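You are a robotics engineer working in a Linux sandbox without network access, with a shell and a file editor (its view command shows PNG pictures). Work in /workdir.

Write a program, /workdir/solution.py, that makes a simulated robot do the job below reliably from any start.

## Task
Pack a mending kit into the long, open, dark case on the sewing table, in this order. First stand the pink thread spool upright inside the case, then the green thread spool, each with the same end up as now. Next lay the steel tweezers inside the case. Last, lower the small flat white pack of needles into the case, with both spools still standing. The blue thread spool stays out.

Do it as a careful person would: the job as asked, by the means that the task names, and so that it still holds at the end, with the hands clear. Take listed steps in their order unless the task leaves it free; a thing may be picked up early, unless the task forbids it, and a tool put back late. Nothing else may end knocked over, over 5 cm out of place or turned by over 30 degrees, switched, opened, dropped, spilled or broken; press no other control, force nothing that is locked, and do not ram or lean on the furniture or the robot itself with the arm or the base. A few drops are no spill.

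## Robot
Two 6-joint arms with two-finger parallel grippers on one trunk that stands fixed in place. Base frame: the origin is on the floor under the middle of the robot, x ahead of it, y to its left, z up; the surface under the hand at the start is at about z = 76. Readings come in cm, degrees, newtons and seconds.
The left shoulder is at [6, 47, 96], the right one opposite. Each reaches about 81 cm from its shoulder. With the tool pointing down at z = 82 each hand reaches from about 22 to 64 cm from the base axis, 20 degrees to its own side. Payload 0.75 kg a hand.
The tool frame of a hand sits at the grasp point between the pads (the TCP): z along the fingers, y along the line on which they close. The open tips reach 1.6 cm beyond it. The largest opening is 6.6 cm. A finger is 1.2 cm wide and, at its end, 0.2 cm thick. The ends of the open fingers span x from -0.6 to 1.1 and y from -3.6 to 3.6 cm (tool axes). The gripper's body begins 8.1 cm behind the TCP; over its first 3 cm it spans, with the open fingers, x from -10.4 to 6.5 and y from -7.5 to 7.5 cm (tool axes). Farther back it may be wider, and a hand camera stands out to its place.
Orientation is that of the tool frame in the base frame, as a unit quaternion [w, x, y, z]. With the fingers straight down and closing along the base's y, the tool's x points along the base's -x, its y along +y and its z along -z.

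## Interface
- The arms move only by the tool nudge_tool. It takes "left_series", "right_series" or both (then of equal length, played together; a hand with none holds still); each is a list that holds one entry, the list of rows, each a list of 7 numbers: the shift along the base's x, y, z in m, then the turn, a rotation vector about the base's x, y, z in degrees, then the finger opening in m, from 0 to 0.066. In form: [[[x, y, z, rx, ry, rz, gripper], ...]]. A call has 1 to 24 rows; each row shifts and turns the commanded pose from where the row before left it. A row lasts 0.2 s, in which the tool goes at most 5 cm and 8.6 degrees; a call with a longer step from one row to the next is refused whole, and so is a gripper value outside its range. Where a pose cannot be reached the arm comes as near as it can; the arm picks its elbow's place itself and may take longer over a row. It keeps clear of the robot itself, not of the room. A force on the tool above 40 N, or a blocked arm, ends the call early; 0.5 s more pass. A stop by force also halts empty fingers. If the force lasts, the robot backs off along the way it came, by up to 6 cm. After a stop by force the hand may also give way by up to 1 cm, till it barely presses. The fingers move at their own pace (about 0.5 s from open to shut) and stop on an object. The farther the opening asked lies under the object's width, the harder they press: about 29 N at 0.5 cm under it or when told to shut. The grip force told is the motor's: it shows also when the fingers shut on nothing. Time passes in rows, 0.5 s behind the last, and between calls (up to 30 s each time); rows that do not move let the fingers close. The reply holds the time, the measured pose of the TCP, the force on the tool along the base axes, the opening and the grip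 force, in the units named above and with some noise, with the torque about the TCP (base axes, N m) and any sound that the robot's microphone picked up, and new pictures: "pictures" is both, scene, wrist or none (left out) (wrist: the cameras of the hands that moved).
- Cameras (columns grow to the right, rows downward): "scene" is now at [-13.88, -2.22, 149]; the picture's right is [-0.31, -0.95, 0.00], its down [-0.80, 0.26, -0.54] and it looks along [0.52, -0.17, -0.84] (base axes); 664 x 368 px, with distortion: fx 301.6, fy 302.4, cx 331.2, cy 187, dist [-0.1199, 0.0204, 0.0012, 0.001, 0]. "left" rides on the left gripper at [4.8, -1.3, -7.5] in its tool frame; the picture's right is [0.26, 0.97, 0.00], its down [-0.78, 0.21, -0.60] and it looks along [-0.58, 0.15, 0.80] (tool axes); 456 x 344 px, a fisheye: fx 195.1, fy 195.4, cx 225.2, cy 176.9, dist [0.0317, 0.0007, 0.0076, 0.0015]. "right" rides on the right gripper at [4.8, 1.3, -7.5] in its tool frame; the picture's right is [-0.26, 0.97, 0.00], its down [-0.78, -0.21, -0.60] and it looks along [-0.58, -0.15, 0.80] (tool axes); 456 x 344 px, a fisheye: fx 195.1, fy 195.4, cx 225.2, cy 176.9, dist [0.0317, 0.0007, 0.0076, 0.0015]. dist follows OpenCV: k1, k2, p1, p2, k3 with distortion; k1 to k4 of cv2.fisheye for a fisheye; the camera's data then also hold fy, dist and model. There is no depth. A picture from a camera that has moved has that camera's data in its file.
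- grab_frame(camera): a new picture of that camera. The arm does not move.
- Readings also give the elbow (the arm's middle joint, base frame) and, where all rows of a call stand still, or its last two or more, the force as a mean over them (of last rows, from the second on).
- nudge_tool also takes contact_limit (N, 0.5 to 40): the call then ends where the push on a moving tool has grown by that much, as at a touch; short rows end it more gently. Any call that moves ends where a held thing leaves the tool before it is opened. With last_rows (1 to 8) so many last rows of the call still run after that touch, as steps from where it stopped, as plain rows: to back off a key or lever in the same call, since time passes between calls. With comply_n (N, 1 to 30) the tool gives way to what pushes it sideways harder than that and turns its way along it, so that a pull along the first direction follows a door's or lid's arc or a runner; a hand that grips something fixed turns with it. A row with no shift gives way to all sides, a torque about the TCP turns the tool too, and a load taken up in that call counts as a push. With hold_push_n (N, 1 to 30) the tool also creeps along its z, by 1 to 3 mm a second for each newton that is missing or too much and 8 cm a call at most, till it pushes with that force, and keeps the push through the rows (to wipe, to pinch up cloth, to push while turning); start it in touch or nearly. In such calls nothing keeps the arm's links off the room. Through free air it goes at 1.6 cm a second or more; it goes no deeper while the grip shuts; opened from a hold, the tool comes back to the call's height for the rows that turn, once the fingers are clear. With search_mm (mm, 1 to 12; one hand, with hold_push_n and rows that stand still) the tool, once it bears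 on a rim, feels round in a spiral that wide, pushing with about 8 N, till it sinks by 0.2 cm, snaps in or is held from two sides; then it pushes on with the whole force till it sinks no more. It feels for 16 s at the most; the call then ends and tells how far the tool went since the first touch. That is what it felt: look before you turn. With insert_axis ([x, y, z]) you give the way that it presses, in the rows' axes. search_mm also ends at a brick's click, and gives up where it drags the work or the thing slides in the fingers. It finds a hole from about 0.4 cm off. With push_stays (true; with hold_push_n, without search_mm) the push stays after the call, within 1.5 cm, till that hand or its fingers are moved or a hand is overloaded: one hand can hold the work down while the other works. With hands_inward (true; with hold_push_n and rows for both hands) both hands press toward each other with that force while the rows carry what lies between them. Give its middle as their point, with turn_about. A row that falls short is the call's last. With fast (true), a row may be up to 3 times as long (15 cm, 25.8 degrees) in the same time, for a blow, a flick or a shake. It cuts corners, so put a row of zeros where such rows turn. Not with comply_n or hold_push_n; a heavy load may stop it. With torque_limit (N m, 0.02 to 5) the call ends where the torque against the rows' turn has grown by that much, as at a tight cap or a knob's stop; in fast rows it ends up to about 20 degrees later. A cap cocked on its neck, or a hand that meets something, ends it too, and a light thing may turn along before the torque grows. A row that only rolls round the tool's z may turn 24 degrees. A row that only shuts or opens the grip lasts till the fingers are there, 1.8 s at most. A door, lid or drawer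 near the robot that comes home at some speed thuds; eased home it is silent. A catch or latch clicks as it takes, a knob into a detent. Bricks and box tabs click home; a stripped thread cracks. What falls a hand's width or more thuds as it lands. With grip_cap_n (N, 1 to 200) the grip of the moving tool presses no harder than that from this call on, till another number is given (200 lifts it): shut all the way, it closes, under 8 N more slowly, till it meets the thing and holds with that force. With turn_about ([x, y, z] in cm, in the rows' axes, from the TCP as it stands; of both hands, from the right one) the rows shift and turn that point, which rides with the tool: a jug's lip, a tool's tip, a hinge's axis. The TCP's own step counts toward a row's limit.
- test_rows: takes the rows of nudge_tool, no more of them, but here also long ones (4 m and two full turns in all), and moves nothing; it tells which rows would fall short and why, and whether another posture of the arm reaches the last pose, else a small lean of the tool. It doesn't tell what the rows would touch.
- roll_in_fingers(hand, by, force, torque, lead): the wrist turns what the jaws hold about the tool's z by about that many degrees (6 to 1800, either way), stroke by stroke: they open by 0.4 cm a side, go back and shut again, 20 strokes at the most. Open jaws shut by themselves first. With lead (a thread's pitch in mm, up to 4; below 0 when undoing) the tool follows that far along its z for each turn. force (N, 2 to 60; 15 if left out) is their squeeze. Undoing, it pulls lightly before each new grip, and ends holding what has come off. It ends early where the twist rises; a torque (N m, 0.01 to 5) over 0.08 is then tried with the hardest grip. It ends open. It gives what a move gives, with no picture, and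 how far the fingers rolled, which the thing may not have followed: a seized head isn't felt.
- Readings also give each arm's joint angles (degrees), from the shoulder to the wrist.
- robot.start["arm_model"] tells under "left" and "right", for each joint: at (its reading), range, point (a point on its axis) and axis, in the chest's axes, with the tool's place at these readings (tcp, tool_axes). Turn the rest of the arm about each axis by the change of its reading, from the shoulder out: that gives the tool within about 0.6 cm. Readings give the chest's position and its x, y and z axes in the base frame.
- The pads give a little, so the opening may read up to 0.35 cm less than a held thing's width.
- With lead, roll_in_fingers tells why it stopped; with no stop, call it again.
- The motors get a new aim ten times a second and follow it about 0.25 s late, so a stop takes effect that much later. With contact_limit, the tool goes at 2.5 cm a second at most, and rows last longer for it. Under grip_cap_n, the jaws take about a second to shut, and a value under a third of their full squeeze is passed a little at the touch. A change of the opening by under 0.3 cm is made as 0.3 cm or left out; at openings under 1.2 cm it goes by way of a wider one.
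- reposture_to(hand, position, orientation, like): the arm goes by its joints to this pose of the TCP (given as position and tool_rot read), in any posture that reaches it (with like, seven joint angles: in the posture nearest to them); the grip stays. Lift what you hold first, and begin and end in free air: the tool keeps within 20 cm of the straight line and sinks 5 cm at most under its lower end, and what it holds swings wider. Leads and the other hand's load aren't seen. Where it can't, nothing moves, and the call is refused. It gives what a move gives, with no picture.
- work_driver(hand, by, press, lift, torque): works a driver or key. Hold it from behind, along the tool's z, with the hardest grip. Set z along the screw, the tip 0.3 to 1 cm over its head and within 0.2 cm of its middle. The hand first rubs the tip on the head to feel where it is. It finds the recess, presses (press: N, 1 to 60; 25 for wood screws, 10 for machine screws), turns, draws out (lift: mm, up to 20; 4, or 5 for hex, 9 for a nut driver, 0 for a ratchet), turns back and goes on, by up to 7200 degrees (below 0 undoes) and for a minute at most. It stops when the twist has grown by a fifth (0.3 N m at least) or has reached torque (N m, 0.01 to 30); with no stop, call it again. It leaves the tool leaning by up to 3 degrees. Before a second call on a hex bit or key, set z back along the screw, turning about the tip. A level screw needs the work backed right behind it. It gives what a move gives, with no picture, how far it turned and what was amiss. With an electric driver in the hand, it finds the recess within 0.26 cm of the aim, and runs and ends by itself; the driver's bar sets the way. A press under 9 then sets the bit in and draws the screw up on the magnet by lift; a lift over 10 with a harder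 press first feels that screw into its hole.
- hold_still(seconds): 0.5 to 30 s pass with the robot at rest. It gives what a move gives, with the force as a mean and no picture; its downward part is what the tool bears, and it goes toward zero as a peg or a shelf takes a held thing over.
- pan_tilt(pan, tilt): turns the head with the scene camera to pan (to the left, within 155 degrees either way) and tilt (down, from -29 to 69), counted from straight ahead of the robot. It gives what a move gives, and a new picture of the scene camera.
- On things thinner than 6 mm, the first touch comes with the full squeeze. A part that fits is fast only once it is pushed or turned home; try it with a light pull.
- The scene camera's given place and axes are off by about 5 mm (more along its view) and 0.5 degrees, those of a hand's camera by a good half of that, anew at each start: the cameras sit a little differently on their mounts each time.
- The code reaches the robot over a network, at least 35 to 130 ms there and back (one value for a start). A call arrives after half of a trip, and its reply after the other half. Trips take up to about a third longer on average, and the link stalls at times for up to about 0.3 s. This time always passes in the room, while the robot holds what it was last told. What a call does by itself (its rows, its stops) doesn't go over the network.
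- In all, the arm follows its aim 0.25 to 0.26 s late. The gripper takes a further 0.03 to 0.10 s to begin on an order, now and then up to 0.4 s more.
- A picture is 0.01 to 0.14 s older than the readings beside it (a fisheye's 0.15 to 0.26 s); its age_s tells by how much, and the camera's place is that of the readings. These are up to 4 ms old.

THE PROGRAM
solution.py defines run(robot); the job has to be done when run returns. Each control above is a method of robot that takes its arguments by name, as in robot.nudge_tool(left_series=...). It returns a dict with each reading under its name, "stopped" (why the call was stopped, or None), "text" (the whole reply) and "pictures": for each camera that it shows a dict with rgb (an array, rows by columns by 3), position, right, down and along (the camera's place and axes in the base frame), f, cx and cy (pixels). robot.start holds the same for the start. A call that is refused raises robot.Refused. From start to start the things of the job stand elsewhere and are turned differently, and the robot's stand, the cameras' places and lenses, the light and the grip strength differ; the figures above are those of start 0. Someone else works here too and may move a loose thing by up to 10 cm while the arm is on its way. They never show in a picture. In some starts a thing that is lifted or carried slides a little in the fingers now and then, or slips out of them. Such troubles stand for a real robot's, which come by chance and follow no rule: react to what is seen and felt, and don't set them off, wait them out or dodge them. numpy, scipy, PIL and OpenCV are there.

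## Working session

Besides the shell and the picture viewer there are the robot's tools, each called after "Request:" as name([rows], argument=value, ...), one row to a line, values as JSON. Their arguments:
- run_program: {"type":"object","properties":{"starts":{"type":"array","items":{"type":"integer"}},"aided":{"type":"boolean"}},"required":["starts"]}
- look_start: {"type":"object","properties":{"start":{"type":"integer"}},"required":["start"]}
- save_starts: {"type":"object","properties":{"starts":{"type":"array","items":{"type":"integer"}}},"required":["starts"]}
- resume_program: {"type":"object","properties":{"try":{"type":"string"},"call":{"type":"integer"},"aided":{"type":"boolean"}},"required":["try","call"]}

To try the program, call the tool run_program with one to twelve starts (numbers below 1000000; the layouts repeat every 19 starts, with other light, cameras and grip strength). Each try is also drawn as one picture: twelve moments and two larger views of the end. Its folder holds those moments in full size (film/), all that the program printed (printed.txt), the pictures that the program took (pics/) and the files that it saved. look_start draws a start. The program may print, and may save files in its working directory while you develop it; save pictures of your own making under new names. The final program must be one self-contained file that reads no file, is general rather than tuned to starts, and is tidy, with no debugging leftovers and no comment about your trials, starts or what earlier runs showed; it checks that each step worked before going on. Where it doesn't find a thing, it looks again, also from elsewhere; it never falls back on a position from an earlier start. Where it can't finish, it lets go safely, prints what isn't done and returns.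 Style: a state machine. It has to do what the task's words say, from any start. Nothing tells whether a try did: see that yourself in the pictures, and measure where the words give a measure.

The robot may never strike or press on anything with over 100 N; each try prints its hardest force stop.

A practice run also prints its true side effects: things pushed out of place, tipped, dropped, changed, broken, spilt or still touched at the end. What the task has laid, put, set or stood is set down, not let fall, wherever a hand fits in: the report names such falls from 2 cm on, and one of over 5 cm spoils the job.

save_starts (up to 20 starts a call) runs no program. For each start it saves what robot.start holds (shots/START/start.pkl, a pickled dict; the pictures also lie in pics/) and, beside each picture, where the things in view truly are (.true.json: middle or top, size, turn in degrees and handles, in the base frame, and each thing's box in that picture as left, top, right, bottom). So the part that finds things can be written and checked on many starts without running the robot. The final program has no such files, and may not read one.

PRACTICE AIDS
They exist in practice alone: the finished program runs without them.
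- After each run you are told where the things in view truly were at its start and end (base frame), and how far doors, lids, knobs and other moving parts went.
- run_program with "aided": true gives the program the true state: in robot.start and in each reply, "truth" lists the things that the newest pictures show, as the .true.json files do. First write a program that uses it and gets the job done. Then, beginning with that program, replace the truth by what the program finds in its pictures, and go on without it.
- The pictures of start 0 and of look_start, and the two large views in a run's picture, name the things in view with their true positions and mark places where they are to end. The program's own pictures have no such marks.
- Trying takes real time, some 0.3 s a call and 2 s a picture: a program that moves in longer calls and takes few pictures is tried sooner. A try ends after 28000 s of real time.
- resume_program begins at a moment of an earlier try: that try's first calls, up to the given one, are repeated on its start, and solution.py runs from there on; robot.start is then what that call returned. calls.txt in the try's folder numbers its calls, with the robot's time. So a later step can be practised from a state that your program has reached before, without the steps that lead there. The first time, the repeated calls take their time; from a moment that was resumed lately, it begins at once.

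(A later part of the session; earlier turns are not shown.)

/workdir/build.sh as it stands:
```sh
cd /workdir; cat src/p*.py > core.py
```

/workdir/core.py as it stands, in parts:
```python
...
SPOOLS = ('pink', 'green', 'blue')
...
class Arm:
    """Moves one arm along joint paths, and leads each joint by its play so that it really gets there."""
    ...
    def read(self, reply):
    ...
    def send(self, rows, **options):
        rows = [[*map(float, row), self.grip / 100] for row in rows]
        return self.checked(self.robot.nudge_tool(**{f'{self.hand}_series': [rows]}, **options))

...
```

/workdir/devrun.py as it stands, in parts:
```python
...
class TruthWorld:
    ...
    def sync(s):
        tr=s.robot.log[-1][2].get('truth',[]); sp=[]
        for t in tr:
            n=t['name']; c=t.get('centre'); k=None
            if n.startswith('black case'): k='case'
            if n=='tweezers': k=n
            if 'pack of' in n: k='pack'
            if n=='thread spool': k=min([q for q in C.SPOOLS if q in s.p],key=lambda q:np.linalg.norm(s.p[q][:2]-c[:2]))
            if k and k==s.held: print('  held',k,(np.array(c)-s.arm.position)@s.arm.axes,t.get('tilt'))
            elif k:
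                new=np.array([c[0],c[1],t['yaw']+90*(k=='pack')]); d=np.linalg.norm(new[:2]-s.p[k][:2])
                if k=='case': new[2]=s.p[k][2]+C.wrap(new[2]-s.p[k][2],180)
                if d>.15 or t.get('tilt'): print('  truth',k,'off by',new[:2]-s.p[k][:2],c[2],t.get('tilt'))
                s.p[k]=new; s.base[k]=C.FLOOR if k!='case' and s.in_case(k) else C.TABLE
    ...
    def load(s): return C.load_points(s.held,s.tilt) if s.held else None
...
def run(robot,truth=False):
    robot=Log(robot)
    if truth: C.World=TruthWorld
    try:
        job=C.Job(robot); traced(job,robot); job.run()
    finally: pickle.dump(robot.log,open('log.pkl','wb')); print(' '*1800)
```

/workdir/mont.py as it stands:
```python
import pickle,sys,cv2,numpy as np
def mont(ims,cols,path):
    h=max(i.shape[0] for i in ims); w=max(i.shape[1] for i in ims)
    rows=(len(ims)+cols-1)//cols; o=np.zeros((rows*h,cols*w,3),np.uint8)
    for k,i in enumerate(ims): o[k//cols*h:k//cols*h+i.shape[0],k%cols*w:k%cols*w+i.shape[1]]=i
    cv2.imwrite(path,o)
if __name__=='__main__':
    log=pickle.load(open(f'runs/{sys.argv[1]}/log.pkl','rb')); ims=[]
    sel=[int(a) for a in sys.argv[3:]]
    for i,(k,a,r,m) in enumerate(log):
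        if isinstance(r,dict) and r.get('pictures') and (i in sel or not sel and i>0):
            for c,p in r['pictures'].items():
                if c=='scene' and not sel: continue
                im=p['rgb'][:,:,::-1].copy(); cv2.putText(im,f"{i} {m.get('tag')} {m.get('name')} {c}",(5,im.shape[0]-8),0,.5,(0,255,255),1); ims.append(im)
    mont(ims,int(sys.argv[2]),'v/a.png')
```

View /workdir/v/b.png

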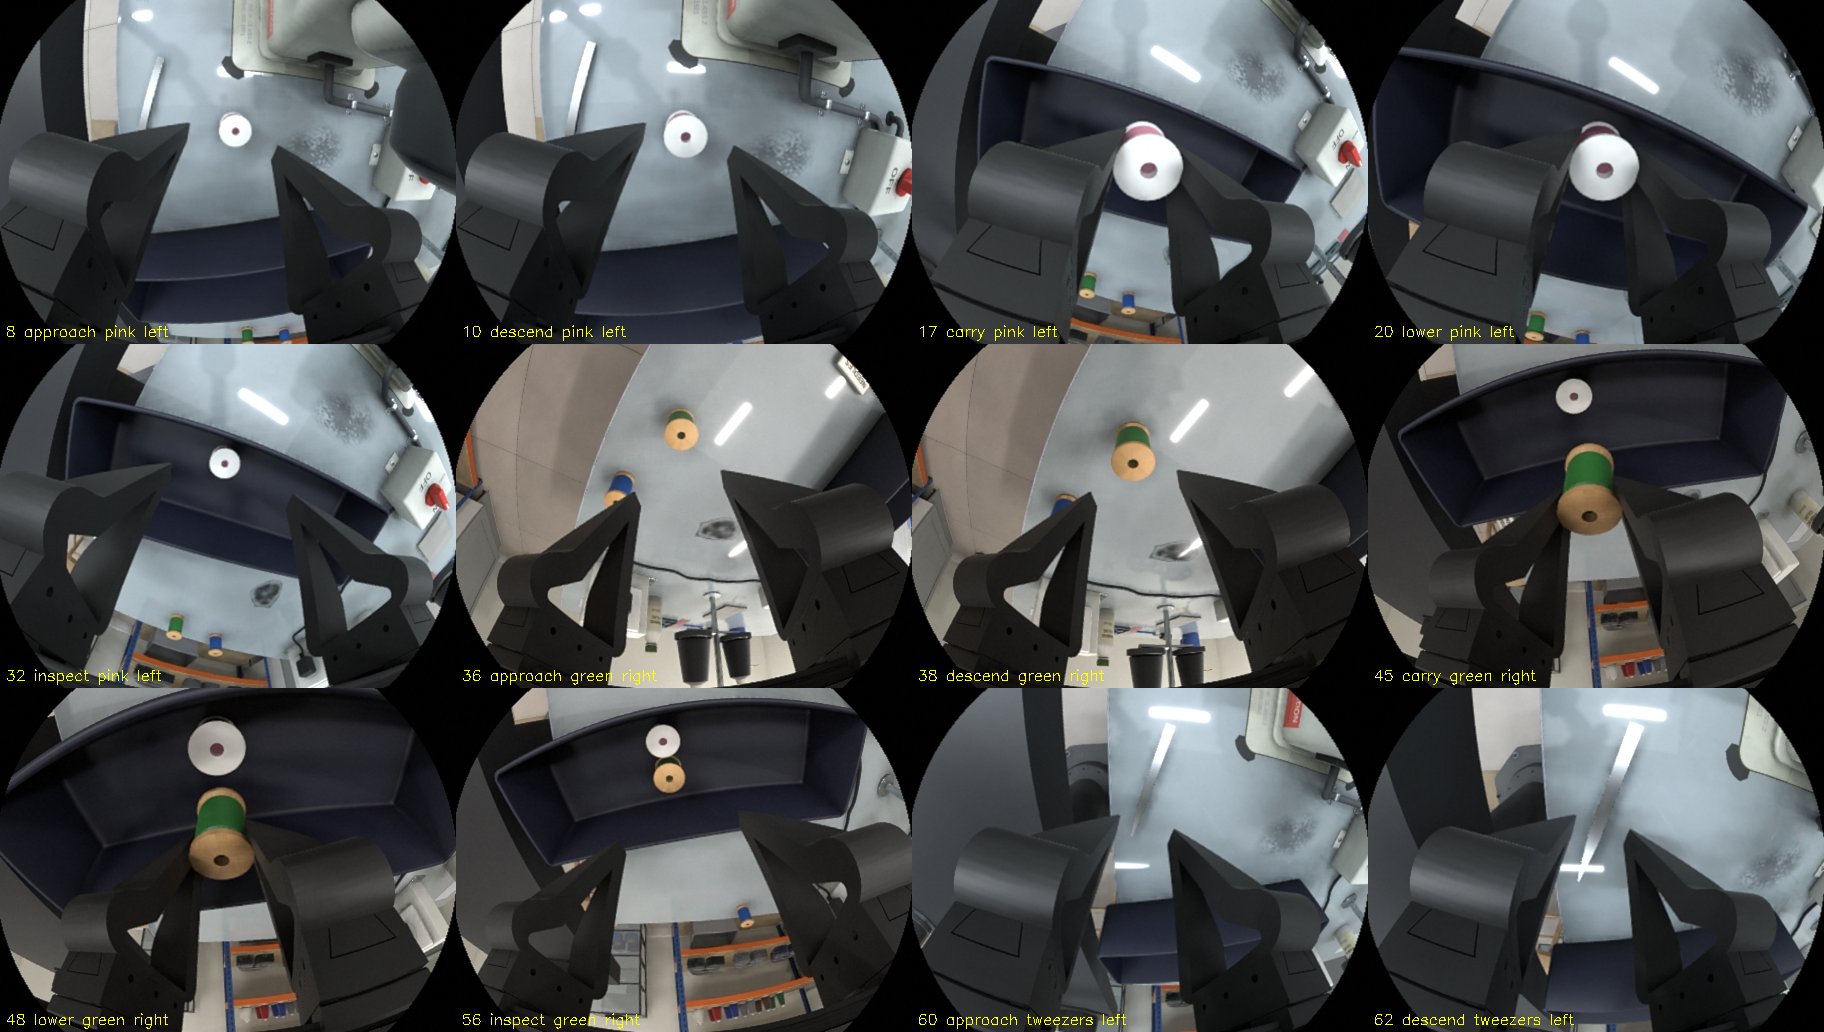

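View /workdir/v/a.png

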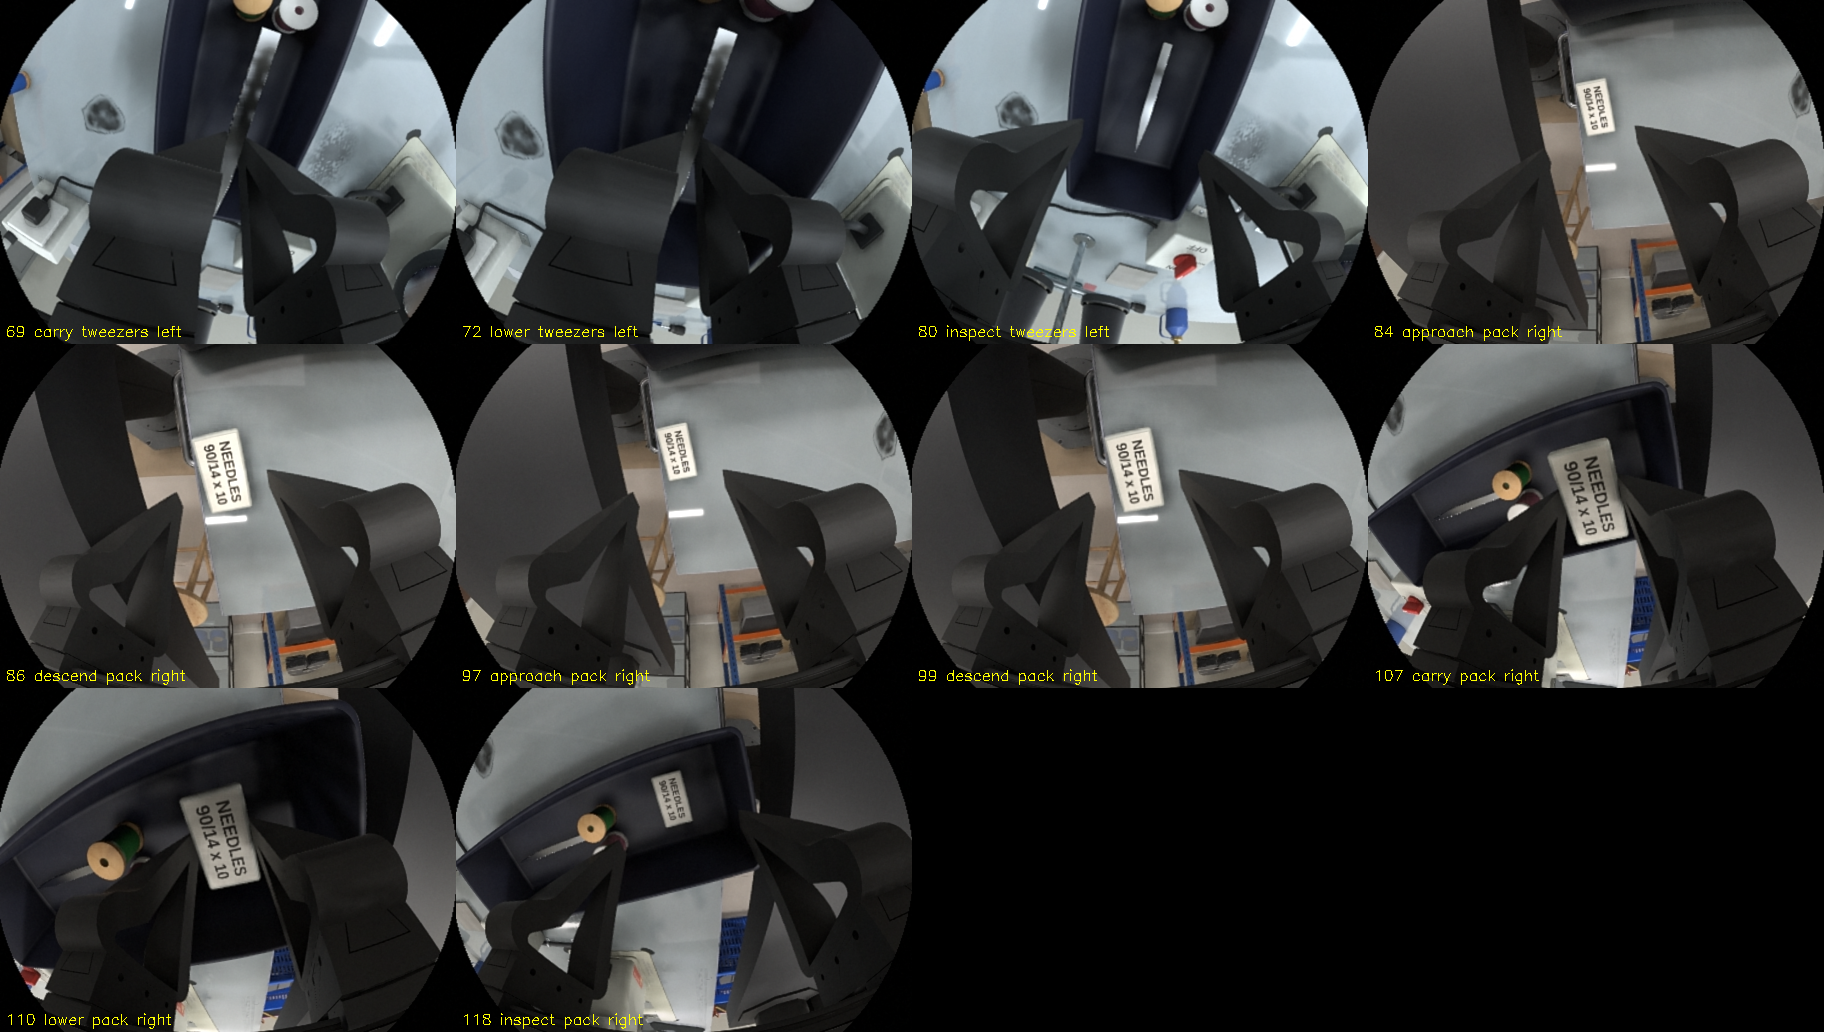

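```bash
cd /workdir && python - <<'E'
s=open('devrun.py').read()
s=s.replace("""        tr=s.robot.log[-1][2].get('truth',[]); sp=[]
        for t in tr:""","""        tr=s.robot.log[-1][2].get('truth',[]); sp=[t for t in tr if t['name']=='thread spool']
        from scipy.optimize import linear_sum_assignment as lsa
        if s.held: s.p[s.held][:2]=s.arm.position[:2]
        own={}
        if sp:
            a,b=lsa(np.array([[np.linalg.norm(s.p[q][:2]-t['centre'][:2])**2 for q in C.SPOOLS] for t in sp])); own={id(sp[i]):C.SPOOLS[j] for i,j in zip(a,b)}
        for t in tr:""")
s=s.replace("k=min([q for q in C.SPOOLS if q in s.p],key=lambda q:np.linalg.norm(s.p[q][:2]-c[:2]))","k=own[id(t)]")
s=s.replace("print('  truth',k,'off by',new[:2]-s.p[k][:2],c[2],t.get('tilt'))","print('  truth',s.robot.tag,k,'off by',new[:2]-s.p[k][:2],c[2],t.get('tilt'))")
s=s.replace("""    if truth: C.World=TruthWorld
""","""    if truth:
        C.World=TruthWorld
        C.Arm.picture=lambda self:self.send(np.zeros((1,6)),pictures='both' if robot.tag in('approach','carry','inspect') else 'wrist')['pictures'][self.hand]
""")
open('devrun.py','w').write(s)
E
sh build.sh
```

```text
(no output)
```

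Request:
run_program(starts=[17,2,9,12,3], aided=true)

```text
start 17: the program ran to its end; ended at 232 s after 113 calls; force stops 0; side effects: none; picture: runs/010_start17/film.png
truly, at the start (base frame, cm): thread spool middle [29.2, 1.9, 78.1], turned -1.0 degrees; eyelet case top [43.4, 0.0, 76.4], turned 89.0 degrees; thread spool middle [29.5, -18.2, 78.1], turned -58.0 degrees; tweezers middle [25.3, 15.7, 76.4], turned 39.0 degrees; black case of eyelet boxes middle [43.4, 0.0, 80.3], turned 89.0 degrees; sealed pack of machine needles middle [32.3, -6.8, 76.4], turned -83.0 degrees; handwheel middle [43.0, 22.3, 93.5], turned to 0.0 degrees (shut 0.0, open 360.0); lamp key middle [45.6, 29.8, 102.5], slid to -0.0 (shut 0.0, open 0.3); tack key middle [45.6, 33.7, 102.5], slid to -0.0 (shut 0.0, open 0.3); reverse lever middle [35.1, 34.7, 89.2], turned to -0.0 degrees (shut 0.0, open 22.0); seam key middle [45.6, 37.5, 102.5], slid to -0.0 (shut 0.0, open 0.3); winder latch middle [43.3, 43.8, 100.3], turned to 0.0 degrees (shut 0.0, open 48.0); stitch length dial middle [35.9, 43.8, 89.2], turned to 90.0 degrees (shut 0.0, open 180.0); thread spool middle [48.3, -28.0, 78.1], turned -90.0 degrees; main switch middle [59.5, 17.0, 82.6], turned to 180.0 degrees (shut 0.0, open 180.0); table drawer middle [38.6, -11.0, 66.3], slid to 0.0 (shut 0.0, open 25.0)
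truly, at the end (base frame, cm): thread spool middle [41.5, 10.1, 78.5], turned 95.0 degrees; eyelet case top [43.4, 0.0, 76.4], turned 89.0 degrees; thread spool middle [45.5, -1.1, 78.5], turned 149.0 degrees; tweezers middle [43.5, 4.5, 76.8], turned -100.0 degrees; black case of eyelet boxes middle [43.4, 0.0, 80.3], turned 89.0 degrees; sealed pack of machine needles middle [42.7, -7.9, 76.8], turned -95.0 degrees; pre-tension nut middle [36.3, 62.5, 98.0], turned to 135.0 degrees (shut 0.0, open 270.0); winder latch middle [43.3, 43.8, 100.3], turned to 0.0 degrees (shut 0.0, open 48.0); winder spindle middle [45.0, 47.5, 99.6], turned to 0.0 degrees (shut 0.0, open 360.0); seam key middle [45.6, 37.5, 102.5], slid to -0.0 (shut 0.0, open 0.3); foot pressure screw middle [44.8, 66.3, 101.9], turned to 135.0 degrees (shut 0.0, open 270.0); stitch length dial middle [35.9, 43.8, 89.2], turned to 90.0 degrees (shut 0.0, open 180.0); tack key middle [45.6, 33.7, 102.5], slid to -0.0 (shut 0.0, open 0.3); reverse lever middle [35.1, 34.7, 89.2], turned to -0.0 degrees (shut 0.0, open 22.0); lamp key middle [45.6, 29.8, 102.5], slid to -0.0 (shut 0.0, open 0.3); handwheel middle [43.0, 22.3, 93.5], turned to 0.0 degrees (shut 0.0, open 360.0)
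truly, parts that move: handwheel turns from 0 (shut) to 360 (open) degrees: 0 at the start, 0 to 0 on the way, 0 at the end; lamp key slides from 0 (shut) to 3 (open) mm: -0 at the start, -0 to -0 on the way, -0 at the end; tack key slides from 0 (shut) to 3 (open) mm: -0 at the start, -0 to -0 on the way, -0 at the end; reverse lever turns from 0 (shut) to 22 (open) degrees: -0 at the start, -0 to -0 on the way, -0 at the end; seam key slides from 0 (shut) to 3 (open) mm: -0 at the start, -0 to -0 on the way, -0 at the end; winder latch turns from 0 (shut) to 48 (open) degrees: 0 at the start, 0 to 0 on the way, 0 at the end; stitch length dial turns from 0 (shut) to 180 (open) degrees: 90 at the start, 90 to 90 on the way, 90 at the end; main switch turns from 0 (shut) to 180 (open) degrees: 180 at the start, 180 to 180 on the way, 180 at the end
lan tweezers left pick [  25.3   15.7   76.   219.     0.     0.     0.     0.     0.     0. ] place [ 43.4   3.9  76.4  80.3   0.    0.2   0.3   0.    0.    0. ] 5s
  opening 0.8
  held tweezers [-0.11 -0.03  1.33] 2
  held tweezers [-0.19 -0.02  1.28] 2
  truth inspect tweezers off by [ 0.14  0.6 ] 76.8 0
plan pack right pick [32.3 -6.8 76.   7.   0.   0.   0.   0.   0.   0. ] place [ 42.7  -8.   76.4 355.3   0.   -2.5  -1.5   0.    0.    0. ] 2s
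  opening 2.92
  held pack [ 0.4   0.09  1.28] 3
  held pack [ 0.34  0.12  1.21] 3
plan pack right pick [32.3 -6.8 76.   7.   0.   0.   0.   0.   0.   0. ] place [ 42.7  -8.   76.4 355.3   0.   -2.5  -1.5   0.    0.    0. ] 0s
The kit is packed.

start 2: the program crashed; ended at 9 s after 5 calls; force stops 0; side effects: none; picture: runs/010_start2/film.png
truly, at the start (base frame, cm): thread spool middle [53.7, 74.7, 78.1], turned 48.0 degrees; eyelet case top [73.3, 60.5, 76.4], turned -32.0 degrees; thread spool middle [68.4, 33.7, 78.1], turned -97.0 degrees; tweezers middle [44.5, 56.9, 76.4], turned -29.0 degrees; black case of eyelet boxes middle [73.3, 60.5, 80.3], turned -32.0 degrees; sealed pack of machine needles middle [59.6, 47.9, 76.4], turned -105.0 degrees; pre-tension nut middle [16.8, 98.1, 98.0], turned to 135.0 degrees (shut 0.0, open 270.0); winder latch middle [35.0, 89.9, 100.3], turned to 0.0 degrees (shut 0.0, open 48.0); winder spindle middle [33.6, 93.7, 99.6], turned to 0.0 degrees (shut 0.0, open 360.0); stitch length dial middle [29.8, 84.6, 89.2], turned to 90.0 degrees (shut 0.0, open 180.0); seam key middle [41.1, 87.0, 102.5], slid to -0.0 (shut 0.0, open 0.3); foot pressure screw middle [20.2, 106.8, 101.9], turned to 135.0 degrees (shut 0.0, open 270.0); tack key middle [43.8, 84.3, 102.5], slid to -0.0 (shut 0.0, open 0.3); reverse lever middle [35.6, 77.7, 89.2], turned to -0.0 degrees (shut 0.0, open 22.0); tension nut middle [17.3, 98.7, 87.7], turned to 135.0 degrees (shut 0.0, open 270.0); lamp key middle [46.5, 81.6, 102.5], slid to -0.0 (shut 0.0, open 0.3)
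truly, at the end (base frame, cm): thread spool middle [53.7, 74.7, 78.1], turned 48.0 degrees; eyelet case top [73.3, 60.5, 76.4], turned -32.0 degrees; thread spool middle [68.4, 33.7, 78.1], turned -97.0 degrees; tweezers middle [44.5, 56.9, 76.4], turned -29.0 degrees; black case of eyelet boxes middle [73.3, 60.5, 80.3], turned -32.0 degrees; sealed pack of machine needles middle [59.6, 47.9, 76.4], turned -105.0 degrees; winder latch middle [35.0, 89.9, 100.3], turned to 0.0 degrees (shut 0.0, open 48.0); reverse lever middle [35.6, 77.7, 89.2], turned to -0.0 degrees (shut 0.0, open 22.0); stitch length dial middle [29.8, 84.6, 89.2], turned to 90.0 degrees (shut 0.0, open 180.0); pre-tension nut middle [16.8, 98.1, 98.0], turned to 135.0 degrees (shut 0.0, open 270.0); seam key middle [41.1, 87.0, 102.5], slid to -0.0 (shut 0.0, open 0.3); tack key middle [43.8, 84.3, 102.5], slid to -0.0 (shut 0.0, open 0.3); winder spindle middle [33.6, 93.7, 99.6], turned to 0.0 degrees (shut 0.0, open 360.0); lamp key middle [46.5, 81.6, 102.5], slid to -0.0 (shut 0.0, open 0.3); tension nut middle [17.3, 98.7, 87.7], turned to 135.0 degrees (shut 0.0, open 270.0)
truly, parts that move: pre-tension nut turns from 0 (shut) to 270 (open) degrees: 135 at the start, 135 to 135 on the way, 135 at the end; winder latch turns from 0 (shut) to 48 (open) degrees: 0 at the start, 0 to 0 on the way, 0 at the end; winder spindle turns from 0 (shut) to 360 (open) degrees: 0 at the start, 0 to 0 on the way, 0 at the end; stitch length dial turns from 0 (shut) to 180 (open) degrees: 90 at the start, 90 to 90 on the way, 90 at the end; seam key slides from 0 (shut) to 3 (open) mm: -0 at the start, -0 to -0 on the way, -0 at the end; foot pressure screw turns from 0 (shut) to 270 (open) degrees: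 135 at the start, 135 to 135 on the way, 135 at the end; tack key slides from 0 (shut) to 3 (open) mm: -0 at the start, -0 to -0 on the way, -0 at the end; reverse lever turns from 0 (shut) to 22 (open) degrees: -0 at the start, -0 to -0 on the way, -0 at the end
                                                                                                                                                                                                                                                                                                                                                                                                                                                                                                                                                                                                                                                                                                                                                                                                                                                                                                                                                                                                                                                                              
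Traceback (most recent call last):
  File "solution.py", line 3, in run
    def run(robot): devrun.run(robot,truth=True)
                    ~~~~~~~~~~^^^^^^^^^^^^^^^^^^
  File "/workdir/devrun.py", line 77, in run
    job=C.Job(robot); traced(job,robot); job.run()
                                         ~~~~~~~^^
  File "/workdir/core.py", line 645, in run
    state = state()
  File "/workdir/devrun.py", line 22, in g
    robot.tag=n; t=time.process_time(); o=f(); a=job.arm
                                          ~^^
  File "/workdir/core.py", line 657, in survey
    self.world.survey(self.robot, self.needed())
    ~~~~~~~~~~~~~~~~~^^^^^^^^^^^^^^^^^^^^^^^^^^^
  File "/workdir/devrun.py", line 56, in survey
    robot.pan_tilt(pan=float(np.degrees(np.arctan2(c[1],c[0]))),tilt=float(np.degrees(np.arctan2(70,np.linalg.norm(c))))); s.sync()
                                                                                                                           ~~~~~~^^
  File "/workdir/devrun.py", line 39, in sync
    a,b=lsa(np.array([[np.linalg.norm(s.p[q][:2]-t['centre'][:2])**2 for q in C.SPOOLS] for t in sp])); own={id(sp[i]):C.SPOOLS[j] for i,j in zip(a,b)}
                                      ~~~^^^
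KeyError: 'blue'

start 9: the program ran to its end; ended at 306 s after 172 calls; force stops 0; side effects: none; picture: runs/010_start9/film.png
truly, at the start (base frame, cm): thread spool middle [54.7, 23.2, 78.1], turned 35.0 degrees; thread spool middle [43.2, -6.6, 78.1], turned -18.0 degrees; tweezers middle [31.3, 18.6, 76.4], turned 112.0 degrees; black case of eyelet boxes middle [56.1, 0.2, 80.3], turned -98.0 degrees; sealed pack of machine needles middle [37.8, -14.7, 76.4], turned -38.0 degrees; handwheel middle [48.0, 27.3, 93.5], turned to 0.0 degrees (shut 0.0, open 360.0); lamp key middle [50.6, 34.8, 102.5], slid to -0.0 (shut 0.0, open 0.3); tack key middle [50.6, 38.7, 102.5], slid to -0.0 (shut 0.0, open 0.3); reverse lever middle [40.1, 39.7, 89.2], turned to -0.0 degrees (shut 0.0, open 22.0); seam key middle [50.6, 42.5, 102.5], slid to -0.0 (shut 0.0, open 0.3); winder latch middle [48.3, 48.8, 100.3], turned to 0.0 degrees (shut 0.0, open 48.0); stitch length dial middle [40.9, 48.8, 89.2], turned to 90.0 degrees (shut 0.0, open 180.0); winder spindle middle [50.0, 52.5, 99.6], turned to 0.0 degrees (shut 0.0, open 360.0); main switch middle [64.5, 22.0, 82.6], turned to 180.0 degrees (shut 0.0, open 180.0); thread spool middle [56.6, -23.0, 78.1], turned -90.0 degrees; table drawer middle [43.6, -6.0, 66.3], slid to 0.0 (shut 0.0, open 25.0)
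truly, at the end (base frame, cm): thread spool middle [57.6, -5.3, 78.5], turned 76.0 degrees; thread spool middle [59.4, 7.6, 78.5], turned -5.0 degrees; tweezers middle [54.3, -8.5, 76.8], turned 89.0 degrees; black case of eyelet boxes middle [55.9, 0.2, 80.3], turned -99.0 degrees; sealed pack of machine needles middle [53.3, -8.7, 77.4], turned -94.0 degrees; winder latch middle [48.3, 48.8, 100.3], turned to 0.0 degrees (shut 0.0, open 48.0); pre-tension nut middle [41.3, 67.5, 98.0], turned to 135.0 degrees (shut 0.0, open 270.0); winder spindle middle [50.0, 52.5, 99.6], turned to 0.0 degrees (shut 0.0, open 360.0); seam key middle [50.6, 42.5, 102.5], slid to -0.0 (shut 0.0, open 0.3); stitch length dial middle [40.9, 48.8, 89.2], turned to 90.0 degrees (shut 0.0, open 180.0); tack key middle [50.6, 38.7, 102.5], slid to -0.0 (shut 0.0, open 0.3); reverse lever middle [40.1, 39.7, 89.2], turned to -0.0 degrees (shut 0.0, open 22.0); lamp key middle [50.6, 34.8, 102.5], slid to -0.0 (shut 0.0, open 0.3); foot pressure screw middle [49.8, 71.3, 101.9], turned to 135.0 degrees (shut 0.0, open 270.0); handwheel middle [48.0, 27.3, 93.5], turned to 0.0 degrees (shut 0.0, open 360.0)
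truly, parts that move: handwheel turns from 0 (shut) to 360 (open) degrees: 0 at the start, 0 to 0 on the way, 0 at the end; lamp key slides from 0 (shut) to 3 (open) mm: -0 at the start, -0 to -0 on the way, -0 at the end; tack key slides from 0 (shut) to 3 (open) mm: -0 at the start, -0 to -0 on the way, -0 at the end; reverse lever turns from 0 (shut) to 22 (open) degrees: -0 at the start, -0 to -0 on the way, -0 at the end; seam key slides from 0 (shut) to 3 (open) mm: -0 at the start, -0 to -0 on the way, -0 at the end; winder latch turns from 0 (shut) to 48 (open) degrees: 0 at the start, 0 to 0 on the way, 0 at the end; stitch length dial turns from 0 (shut) to 180 (open) degrees: 90 at the start, 90 to 90 on the way, 90 at the end; winder spindle turns from 0 (shut) to 360 (open) degrees: 0 at the start, 0 to 0 on the way, 0 at the end
h inspect tweezers off by [-0.14 -0.35] 76.8 0
plan pack right pick [ 37.8 -14.7  76.   52.    5.    0.    0.    0.    0.    0. ] place [ 54.1  -9.1  77.4 353.8   5.    6.1   2.7   0.    0.    0. ] 2s
  opening 2.92
  held pack [ 0.86  0.43  1.31] 14
  held pack [ 0.9   0.43  1.28] 11
  truth inspect pink off by [-0.2  0. ] 78.5 0
  truth inspect tweezers off by [-0.2  0. ] 76.8 0
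  truth inspect case off by [-0.2  0. ] 80.3 0
  truth inspect pack off by [-0.79  0.41] 77.4 13
plan pack right pick [ 37.8 -14.7  76.   52.    5.    0.    0.    0.    0.    0. ] place [ 54.1  -9.1  77.4 353.8   5.    6.1   2.7   0.    0.    0. ] 0s
  truth finish pack off by [ 0.  0.] 77.4 13
The kit is packed.

start 12: the program ran to its end; ended at 224 s after 116 calls; force stops 0; side effects: none; picture: runs/010_start12/film.png
truly, at the start (base frame, cm): thread spool middle [47.5, 25.2, 78.1], turned -104.0 degrees; eyelet case top [45.0, 6.5, 76.4], turned 173.0 degrees; thread spool middle [50.8, -8.1, 78.1], turned 78.0 degrees; tweezers middle [32.2, 21.1, 76.4], turned -23.0 degrees; black case of eyelet boxes middle [45.0, 6.5, 80.3], turned 173.0 degrees; sealed pack of machine needles middle [42.0, -12.8, 76.4], turned -78.0 degrees; handwheel middle [48.0, 27.3, 93.5], turned to 0.0 degrees (shut 0.0, open 360.0); lamp key middle [50.6, 34.8, 102.5], slid to -0.0 (shut 0.0, open 0.3); tack key middle [50.6, 38.7, 102.5], slid to -0.0 (shut 0.0, open 0.3); reverse lever middle [40.1, 39.7, 89.2], turned to -0.0 degrees (shut 0.0, open 22.0); winder latch middle [48.3, 48.8, 100.3], turned to 0.0 degrees (shut 0.0, open 48.0); stitch length dial middle [40.9, 48.8, 89.2], turned to 90.0 degrees (shut 0.0, open 180.0); winder spindle middle [50.0, 52.5, 99.6], turned to 0.0 degrees (shut 0.0, open 360.0); table drawer middle [43.6, -6.0, 66.3], slid to 0.0 (shut 0.0, open 25.0); thread spool middle [55.4, -23.0, 78.1], turned -90.0 degrees
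truly, at the end (base frame, cm): thread spool middle [41.9, 4.5, 78.5], turned 136.0 degrees; eyelet case top [45.0, 6.5, 76.4], turned 173.0 degrees; thread spool middle [43.0, 9.1, 78.5], turned 67.0 degrees; tweezers middle [50.1, 5.7, 76.8], turned 0.0 degrees; black case of eyelet boxes middle [45.0, 6.5, 80.3], turned 173.0 degrees; sealed pack of machine needles middle [35.8, 7.9, 76.8], turned 172.0 degrees; winder latch middle [48.3, 48.8, 100.3], turned to 0.0 degrees (shut 0.0, open 48.0); winder spindle middle [50.0, 52.5, 99.6], turned to 0.0 degrees (shut 0.0, open 360.0); seam key middle [50.6, 42.5, 102.5], slid to -0.0 (shut 0.0, open 0.3); stitch length dial middle [40.9, 48.8, 89.2], turned to 90.0 degrees (shut 0.0, open 180.0); tack key middle [50.6, 38.7, 102.5], slid to -0.0 (shut 0.0, open 0.3); reverse lever middle [40.1, 39.7, 89.2], turned to -0.0 degrees (shut 0.0, open 22.0); lamp key middle [50.6, 34.8, 102.5], slid to -0.0 (shut 0.0, open 0.3); foot pressure screw middle [49.8, 71.3, 101.9], turned to 135.0 degrees (shut 0.0, open 270.0); handwheel middle [48.0, 27.3, 93.5], turned to 0.0 degrees (shut 0.0, open 360.0)
truly, parts that move: handwheel turns from 0 (shut) to 360 (open) degrees: 0 at the start, 0 to 0 on the way, 0 at the end; lamp key slides from 0 (shut) to 3 (open) mm: -0 at the start, -0 to -0 on the way, -0 at the end; tack key slides from 0 (shut) to 3 (open) mm: -0 at the start, -0 to -0 on the way, -0 at the end; reverse lever turns from 0 (shut) to 22 (open) degrees: -0 at the start, -0 to -0 on the way, -0 at the end; winder latch turns from 0 (shut) to 48 (open) degrees: 0 at the start, 0 to 0 on the way, 0 at the end; stitch length dial turns from 0 (shut) to 180 (open) degrees: 90 at the start, 90 to 90 on the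 way, 90 at the end; winder spindle turns from 0 (shut) to 360 (open) degrees: 0 at the start, 0 to 0 on the way, 0 at the end; table drawer slides from 0 (shut) to 250 (open) mm: 0 at the start, 0 to 0 on the way, 0 at the end
pick [  32.2   21.1   76.   337.    15.     0.     0.     0.     0.     0. ] place [ 50.1   5.7  76.4 355.2  15.   -4.7  -0.6   0.    0.    0. ] 5s
  opening 0.81
  held tweezers [ 0.36 -0.11  1.39] 7
  held tweezers [ 0.29 -0.06  1.38] 6
plan pack right pick [ 42.  -12.8  76.   12.   -5.    0.    0.    0.    0.    0. ] place [ 35.6   8.2  76.4 260.9  -5.   -6.5  -2.    0.    0.    0. ] 2s
  opening 2.91
  held pack [ 0.05  0.2   1.37] 10
  held pack [-0.01  0.23  1.37] 7
  truth inspect pack off by [ 0.23 -0.34] 76.8 0
plan pack right pick [ 42.  -12.8  76.   12.   -5.    0.    0.    0.    0.    0. ] place [ 35.6   8.2  76.4 260.9  -5.   -6.5  -2.    0.    0.    0. ] 0s
The kit is packed.

start 3: the program ran to its end; ended at 231 s after 121 calls; force stops 0; side effects: none; picture: runs/010_start3/film.png
truly, at the start (base frame, cm): thread spool middle [40.0, 14.5, 78.1], turned -98.0 degrees; eyelet case top [39.0, 1.0, 76.4], turned 175.0 degrees; thread spool middle [44.9, -14.4, 78.1], turned -129.0 degrees; tweezers middle [25.1, 13.7, 76.4], turned 137.0 degrees; black case of eyelet boxes middle [39.0, 1.0, 80.3], turned 175.0 degrees; sealed pack of machine needles middle [32.8, -22.5, 76.4], turned -4.0 degrees; handwheel middle [43.0, 22.3, 93.5], turned to 0.0 degrees (shut 0.0, open 360.0); tack key middle [45.6, 33.7, 102.5], slid to -0.0 (shut 0.0, open 0.3); reverse lever middle [35.1, 34.7, 89.2], turned to -0.0 degrees (shut 0.0, open 22.0); seam key middle [45.6, 37.5, 102.5], slid to -0.0 (shut 0.0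, open 0.3); winder latch middle [43.3, 43.8, 100.3], turned to 0.0 degrees (shut 0.0, open 48.0); stitch length dial middle [35.9, 43.8, 89.2], turned to 90.0 degrees (shut 0.0, open 180.0); thread spool middle [50.3, -28.0, 78.1], turned -90.0 degrees; winder spindle middle [45.0, 47.5, 99.6], turned to 0.0 degrees (shut 0.0, open 360.0); main switch middle [59.5, 17.0, 82.6], turned to 180.0 degrees (shut 0.0, open 180.0); table drawer middle [38.6, -11.0, 66.3], slid to 0.0 (shut 0.0, open 25.0)
truly, at the end (base frame, cm): thread spool middle [37.5, -0.6, 78.5], turned 48.0 degrees; eyelet case top [39.0, 1.0, 76.4], turned 175.0 degrees; thread spool middle [37.4, 3.1, 78.5], turned 41.0 degrees; tweezers middle [45.4, 0.5, 76.8], turned 163.0 degrees; black case of eyelet boxes middle [39.0, 1.0, 80.3], turned 175.0 degrees; sealed pack of machine needles middle [30.2, 1.0, 76.8], turned -4.0 degrees; pre-tension nut middle [36.3, 62.5, 98.0], turned to 135.0 degrees (shut 0.0, open 270.0); winder latch middle [43.3, 43.8, 100.3], turned to 0.0 degrees (shut 0.0, open 48.0); winder spindle middle [45.0, 47.5, 99.6], turned to 0.0 degrees (shut 0.0, open 360.0); foot pressure screw middle [44.8, 66.3, 101.9], turned to 135.0 degrees (shut 0.0, open 270.0); seam key middle [45.6, 37.5, 102.5], slid to -0.0 (shut 0.0, open 0.3); stitch length dial middle [35.9, 43.8, 89.2], turned to 90.0 degrees (shut 0.0, open 180.0); tack key middle [45.6, 33.7, 102.5], slid to -0.0 (shut 0.0, open 0.3); reverse lever middle [35.1, 34.7, 89.2], turned to -0.0 degrees (shut 0.0, open 22.0); lamp key middle [45.6, 29.8, 102.5], slid to -0.0 (shut 0.0, open 0.3); handwheel middle [43.0, 22.3, 93.5], turned to 0.0 degrees (shut 0.0, open 360.0)
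truly, parts that move: handwheel turns from 0 (shut) to 360 (open) degrees: 0 at the start, 0 to 0 on the way, 0 at the end; tack key slides from 0 (shut) to 3 (open) mm: -0 at the start, -0 to -0 on the way, -0 at the end; reverse lever turns from 0 (shut) to 22 (open) degrees: -0 at the start, -0 to -0 on the way, -0 at the end; seam key slides from 0 (shut) to 3 (open) mm: -0 at the start, -0 to -0 on the way, -0 at the end; winder latch turns from 0 (shut) to 48 (open) degrees: 0 at the start, 0 to 0 on the way, 0 at the end; stitch length dial turns from 0 (shut) to 180 (open) degrees: 90 at the start, 90 to 90 on the way, 90 at the end; winder spindle turns from 0 (shut) to 360 (open) degrees: 0 at the start, 0 to 0 on the way, 0 at the end; main switch turns from 0 (shut) to 180 (open) degrees: 180 at the start, 180 to 180 on the way, 180 at the end
tweezers [ 0.26  0.12  1.48] 6
  held tweezers [ 0.25  0.08  1.57] 4
plan pack right pick [ 32.8 -22.5  76.   86.    0.    0.    0.    0.    0.    0. ] place [29.7  1.1 76.4 88.9  0.  -2.9  3.1  0.   0.   0. ] 2s
  truth descend pack off by [ 7.2 -3.2] 76.4 0
plan pack right pick [ 40.  -25.7  76.   87.    0.    0.    0.    0.    0.    0. ] place [29.9  1.2 76.4 84.7  0.  -2.2  2.6  0.   0.   0. ] 2s
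  opening 2.92
  held pack [ 0.69 -0.32  1.27] 3
  held pack [ 0.65 -0.4   1.28] 3
  truth inspect pack off by [ 0.33 -0.23] 76.8 0
plan pack right pick [ 40.  -25.7  76.   87.    0.    0.    0.    0.    0.    0. ] place [29.9  1.2 76.4 84.7  0.  -2.2  2.6  0.   0.   0. ] 0s
The kit is packed.
```

```bash
cd /workdir; for s in 17 9 12 3; do echo "== $s"; grep -v '^ *$' runs/010_start$s/printed.txt | cut -c1-190 | sed 's/  */ /g'; done
```

```text
== 17
plan pink left pick [ 29.2 1.9 76. 255. -15. 0. 0. 0. 0. 0. ] place [ 41.2 9.6 76.4 351.6 -15. 0. 0. 0. 0. 0. ] 12s
 opening 2.24
 held pink [-0.01 0.29 1.04] 1
 held pink [-0.08 0.19 1.08] 1
 truth inspect pink off by [ 0.34 0.54] 78.5 0
plan green right pick [ 29.5 -18.2 76. 0. -20. 0. 0. 0. 0. 0. ] place [ 45.9 -0.6 76.4 188.6 -20. 0. -0. 0. 0. 0. ] 9s
 truth descend green off by [ 6.4 -4.7] 78.1 0
plan green right pick [ 35.9 -22.9 76. 345. -20. 0. 0. 0. 0. 0. ] place [ 45.8 -1.2 76.4 188.6 -20. 0. 0. 0. 0. -0. ] 8s
 opening 2.3
 held green [ 0.03 -0.06 1.25] 2
 held green [-0.03 -0.04 1.25] 2
 truth inspect green off by [-0.26 0.12] 78.5 0
plan tweezers left pick [ 25.3 15.7 76. 219. 0. 0. 0. 0. 0. 0. ] place [ 43.4 3.9 76.4 80.3 0. 0.2 0.3 0. 0. 0. ] 5s
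 opening 0.8
 held tweezers [-0.11 -0.03 1.33] 2
 held tweezers [-0.19 -0.02 1.28] 2
 truth inspect tweezers off by [ 0.14 0.6 ] 76.8 0
plan pack right pick [32.3 -6.8 76. 7. 0. 0. 0. 0. 0. 0. ] place [ 42.7 -8. 76.4 355.3 0. -2.5 -1.5 0. 0. 0. ] 2s
 opening 2.92
 held pack [ 0.4 0.09 1.28] 3
 held pack [ 0.34 0.12 1.21] 3
plan pack right pick [32.3 -6.8 76. 7. 0. 0. 0. 0. 0. 0. ] place [ 42.7 -8. 76.4 355.3 0. -2.5 -1.5 0. 0. 0. ] 0s
The kit is packed.
== 9
plan pink left pick [ 54.7 23.2 76. 249.9 -20. 0. 0.2 0.9 0.1 -0.1] place [ 35.5 9. 76. 330. -20. 0. 0. 0. 0. 0. ] 9s
 opening 2.14
 held pink [-0.18 0.54 0.41] 3
 held pink [-0.17 0.44 0.39] 3
 truth inspect pink off by [ 1.2 -0.1] 78.1 0
plan pink right pick [ 36.7 8.9 76. 225. -25. 0. 0. 0. 0. 0. ] place [ 58.1 -6.2 76.4 186.5 -25. 0. -0. 0. -0. 0. ] 7s
 opening 2.26
 held pink [ 0. -0.8 0.71] 6
 held pink [-0.04 -0.9 0.67] 2
 truth inspect pink off by [-0.31 0.89] 78.5 0
plan green left pick [ 43.2 -6.6 76. 150. -25. 0. 0. 0. 0. 0. ] place [ 59.3 6.9 76.4 164.6 -25. 0. 0. 0. 0. 0. ] 4s
 opening 2.21
 held green [ 0.21 -0.71 1.11] 4
 held green [ 0.21 -0.74 1.07] 1
 truth inspect green off by [ 0.21 0.74] 78.5 0
plan tweezers left pick [ 31.3 18.6 76. 292. 0. 0. 0. 0. 0. 0. ] place [ 31.5 9. 76. 270. 0. 0. 0. 0. 0. 0. ] 4s
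 opening 0.8
 held tweezers [ 0.49 0.09 1.19] 2
 held tweezers [ 0.5 0.13 1.14] 2
 truth inspect tweezers off by [ 0.2 0.2] 76.4 0
plan tweezers right pick [ 31.7 9.2 76. 270. -20. 0. 0. 0. 0. 0. ] place [ 54.6 -8.1 76.6 267.4 -20. 6.9 1.9 0. 0. 0. ] 3s
 opening 0.8
 held tweezers [-0.06 -0.12 1.58] 10
 held tweezers [-0.06 -0.13 1.55] 10
 truth inspect tweezers off by [-0.14 -0.35] 76.8 0
plan pack right pick [ 37.8 -14.7 76. 52. 5. 0. 0. 0. 0. 0. ] place [ 54.1 -9.1 77.4 353.8 5. 6.1 2.7 0. 0. 0. ] 2s
 opening 2.92
 held pack [ 0.86 0.43 1.31] 14
 held pack [ 0.9 0.43 1.28] 11
 truth inspect pink off by [-0.2 0. ] 78.5 0
 truth inspect tweezers off by [-0.2 0. ] 76.8 0
 truth inspect case off by [-0.2 0. ] 80.3 0
 truth inspect pack off by [-0.79 0.41] 77.4 13
plan pack right pick [ 37.8 -14.7 76. 52. 5. 0. 0. 0. 0. 0. ] place [ 54.1 -9.1 77.4 353.8 5. 6.1 2.7 0. 0. 0. ] 0s
 truth finish pack off by [ 0. 0.] 77.4 13
The kit is packed.
== 12
plan pink left pick [ 47.5 25.2 76. 204.3 -25. 0. -17. 1. -3. -1.6] place [ 42.3 4.9 76.4 85.3 -25. 0. -0. 0. 0. 0. ] 11s
 opening 2.35
 held pink [ 0.4 0.27 1.44] 13
 held pink [ 0.32 0.12 1.43] 13
 truth inspect pink off by [-0.44 -0.44] 78.5 0
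plan green right pick [ 50.8 -8.1 76. 270. -25. 0. 0. 0. 0. 0. ] place [ 42.7 9.2 76.4 259.3 -25. 0. 0. 0. 0. 0. ] 6s
 opening 2.3
 held green [ 0.04 0.2 1.26] 4
 held green [ 0.03 0.26 1.24] 1
 truth inspect green off by [ 0.31 -0.08] 78.5 0
plan tweezers left pick [ 32.2 21.1 76. 337. 15. 0. 0. 0. 0. 0. ] place [ 50.1 5.7 76.4 355.2 15. -4.7 -0.6 0. 0. 0. ] 5s
 opening 0.81
 held tweezers [ 0.36 -0.11 1.39] 7
 held tweezers [ 0.29 -0.06 1.38] 6
plan pack right pick [ 42. -12.8 76. 12. -5. 0. 0. 0. 0. 0. ] place [ 35.6 8.2 76.4 260.9 -5. -6.5 -2. 0. 0. 0. ] 2s
 opening 2.91
 held pack [ 0.05 0.2 1.37] 10
 held pack [-0.01 0.23 1.37] 7
 truth inspect pack off by [ 0.23 -0.34] 76.8 0
plan pack right pick [ 42. -12.8 76. 12. -5. 0. 0. 0. 0. 0. ] place [ 35.6 8.2 76.4 260.9 -5. -6.5 -2. 0. 0. 0. ] 0s
The kit is packed.
== 3
plan pink left pick [ 40. 14.5 76. 300. -10. 0. 0. 0. 0. 0. ] place [ 37.2 -0.9 76.4 86.4 -10. 0. 0. 0. 0. 0. ] 12s
 opening 2.2
 held pink [ 0.03 -0.21 1.29] 5
 held pink [-0.01 -0.21 1.22] 5
 truth inspect pink off by [ 0.23 0.33] 78.5 0
plan green right pick [ 44.9 -14.4 76. 90. -15. 0. 0. 0. 0. 0. ] place [ 37.4 3.8 76.4 261.2 -15. 0. 0. 0. 0. 0. ] 6s
 opening 2.27
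 held green [-0.51 0.23 1.33] 4
 held green [-0.51 0.15 1.32] 4
 truth inspect green off by [ 0.02 -0.74] 78.5 0
plan tweezers left pick [ 25.1 13.7 76. 317. 5. 0. 0. 0. 0. 0. ] place [ 45.3 0.5 76.4 344.1 5. 3. -0.5 0. 0. 0. ] 3s
 opening 0.79
 held tweezers [ 0.26 0.12 1.48] 6
 held tweezers [ 0.25 0.08 1.57] 4
plan pack right pick [ 32.8 -22.5 76. 86. 0. 0. 0. 0. 0. 0. ] place [29.7 1.1 76.4 88.9 0. -2.9 3.1 0. 0. 0. ] 2s
 truth descend pack off by [ 7.2 -3.2] 76.4 0
plan pack right pick [ 40. -25.7 76. 87. 0. 0. 0. 0. 0. 0. ] place [29.9 1.2 76.4 84.7 0. -2.2 2.6 0. 0. 0. ] 2s
 opening 2.92
 held pack [ 0.69 -0.32 1.27] 3
 held pack [ 0.65 -0.4 1.28] 3
 truth inspect pack off by [ 0.33 -0.23] 76.8 0
plan pack right pick [ 40. -25.7 76. 87. 0. 0. 0. 0. 0. 0. ] place [29.9 1.2 76.4 84.7 0. -2.2 2.6 0. 0. 0. ] 0s
The kit is packed.
```

```bash
cd /workdir && python - <<'E'
import pickle,cv2,numpy as np
from mont import mont
ims=[]
for r in ('009_start0','010_start17','010_start2','010_start9','010_start12','010_start3'):
    log=pickle.load(open(f'runs/{r}/log.pkl','rb'))
    p=[l[2]['pictures']['scene'] for l in log if l[0]=='pan_tilt'][0]; print(r,[l[1] for l in log if l[0]=='pan_tilt'][0],p['position'],p['f'])
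    ims.append(p['rgb'][:,:,::-1])
mont(ims,3,'v/a.png')
E
```

```text
009_start0 {'pan': 5.3440944594599715, 'tilt': 54.79447304872879} [-13.3    0.68 149.29] 301.6
010_start17 {'pan': 5.851498551591725, 'tilt': 55.25427795149306} [-13.36   0.77 149.23] 284.5
010_start2 {'pan': 38.052403410003166, 'tilt': 37.421363261916724} [-13.66   5.52 151.79] 283.0
010_start9 {'pan': 9.719992446792057, 'tilt': 50.119006376022334} [-12.89   1.33 149.93] 308.9
010_start12 {'pan': 11.599595221116347, 'tilt': 50.26451067703805} [-12.97   1.59 149.9 ] 307.1
010_start3 {'pan': 6.321695314986832, 'tilt': 53.757512983268036} [-13.21   0.83 149.42] 329.4
```

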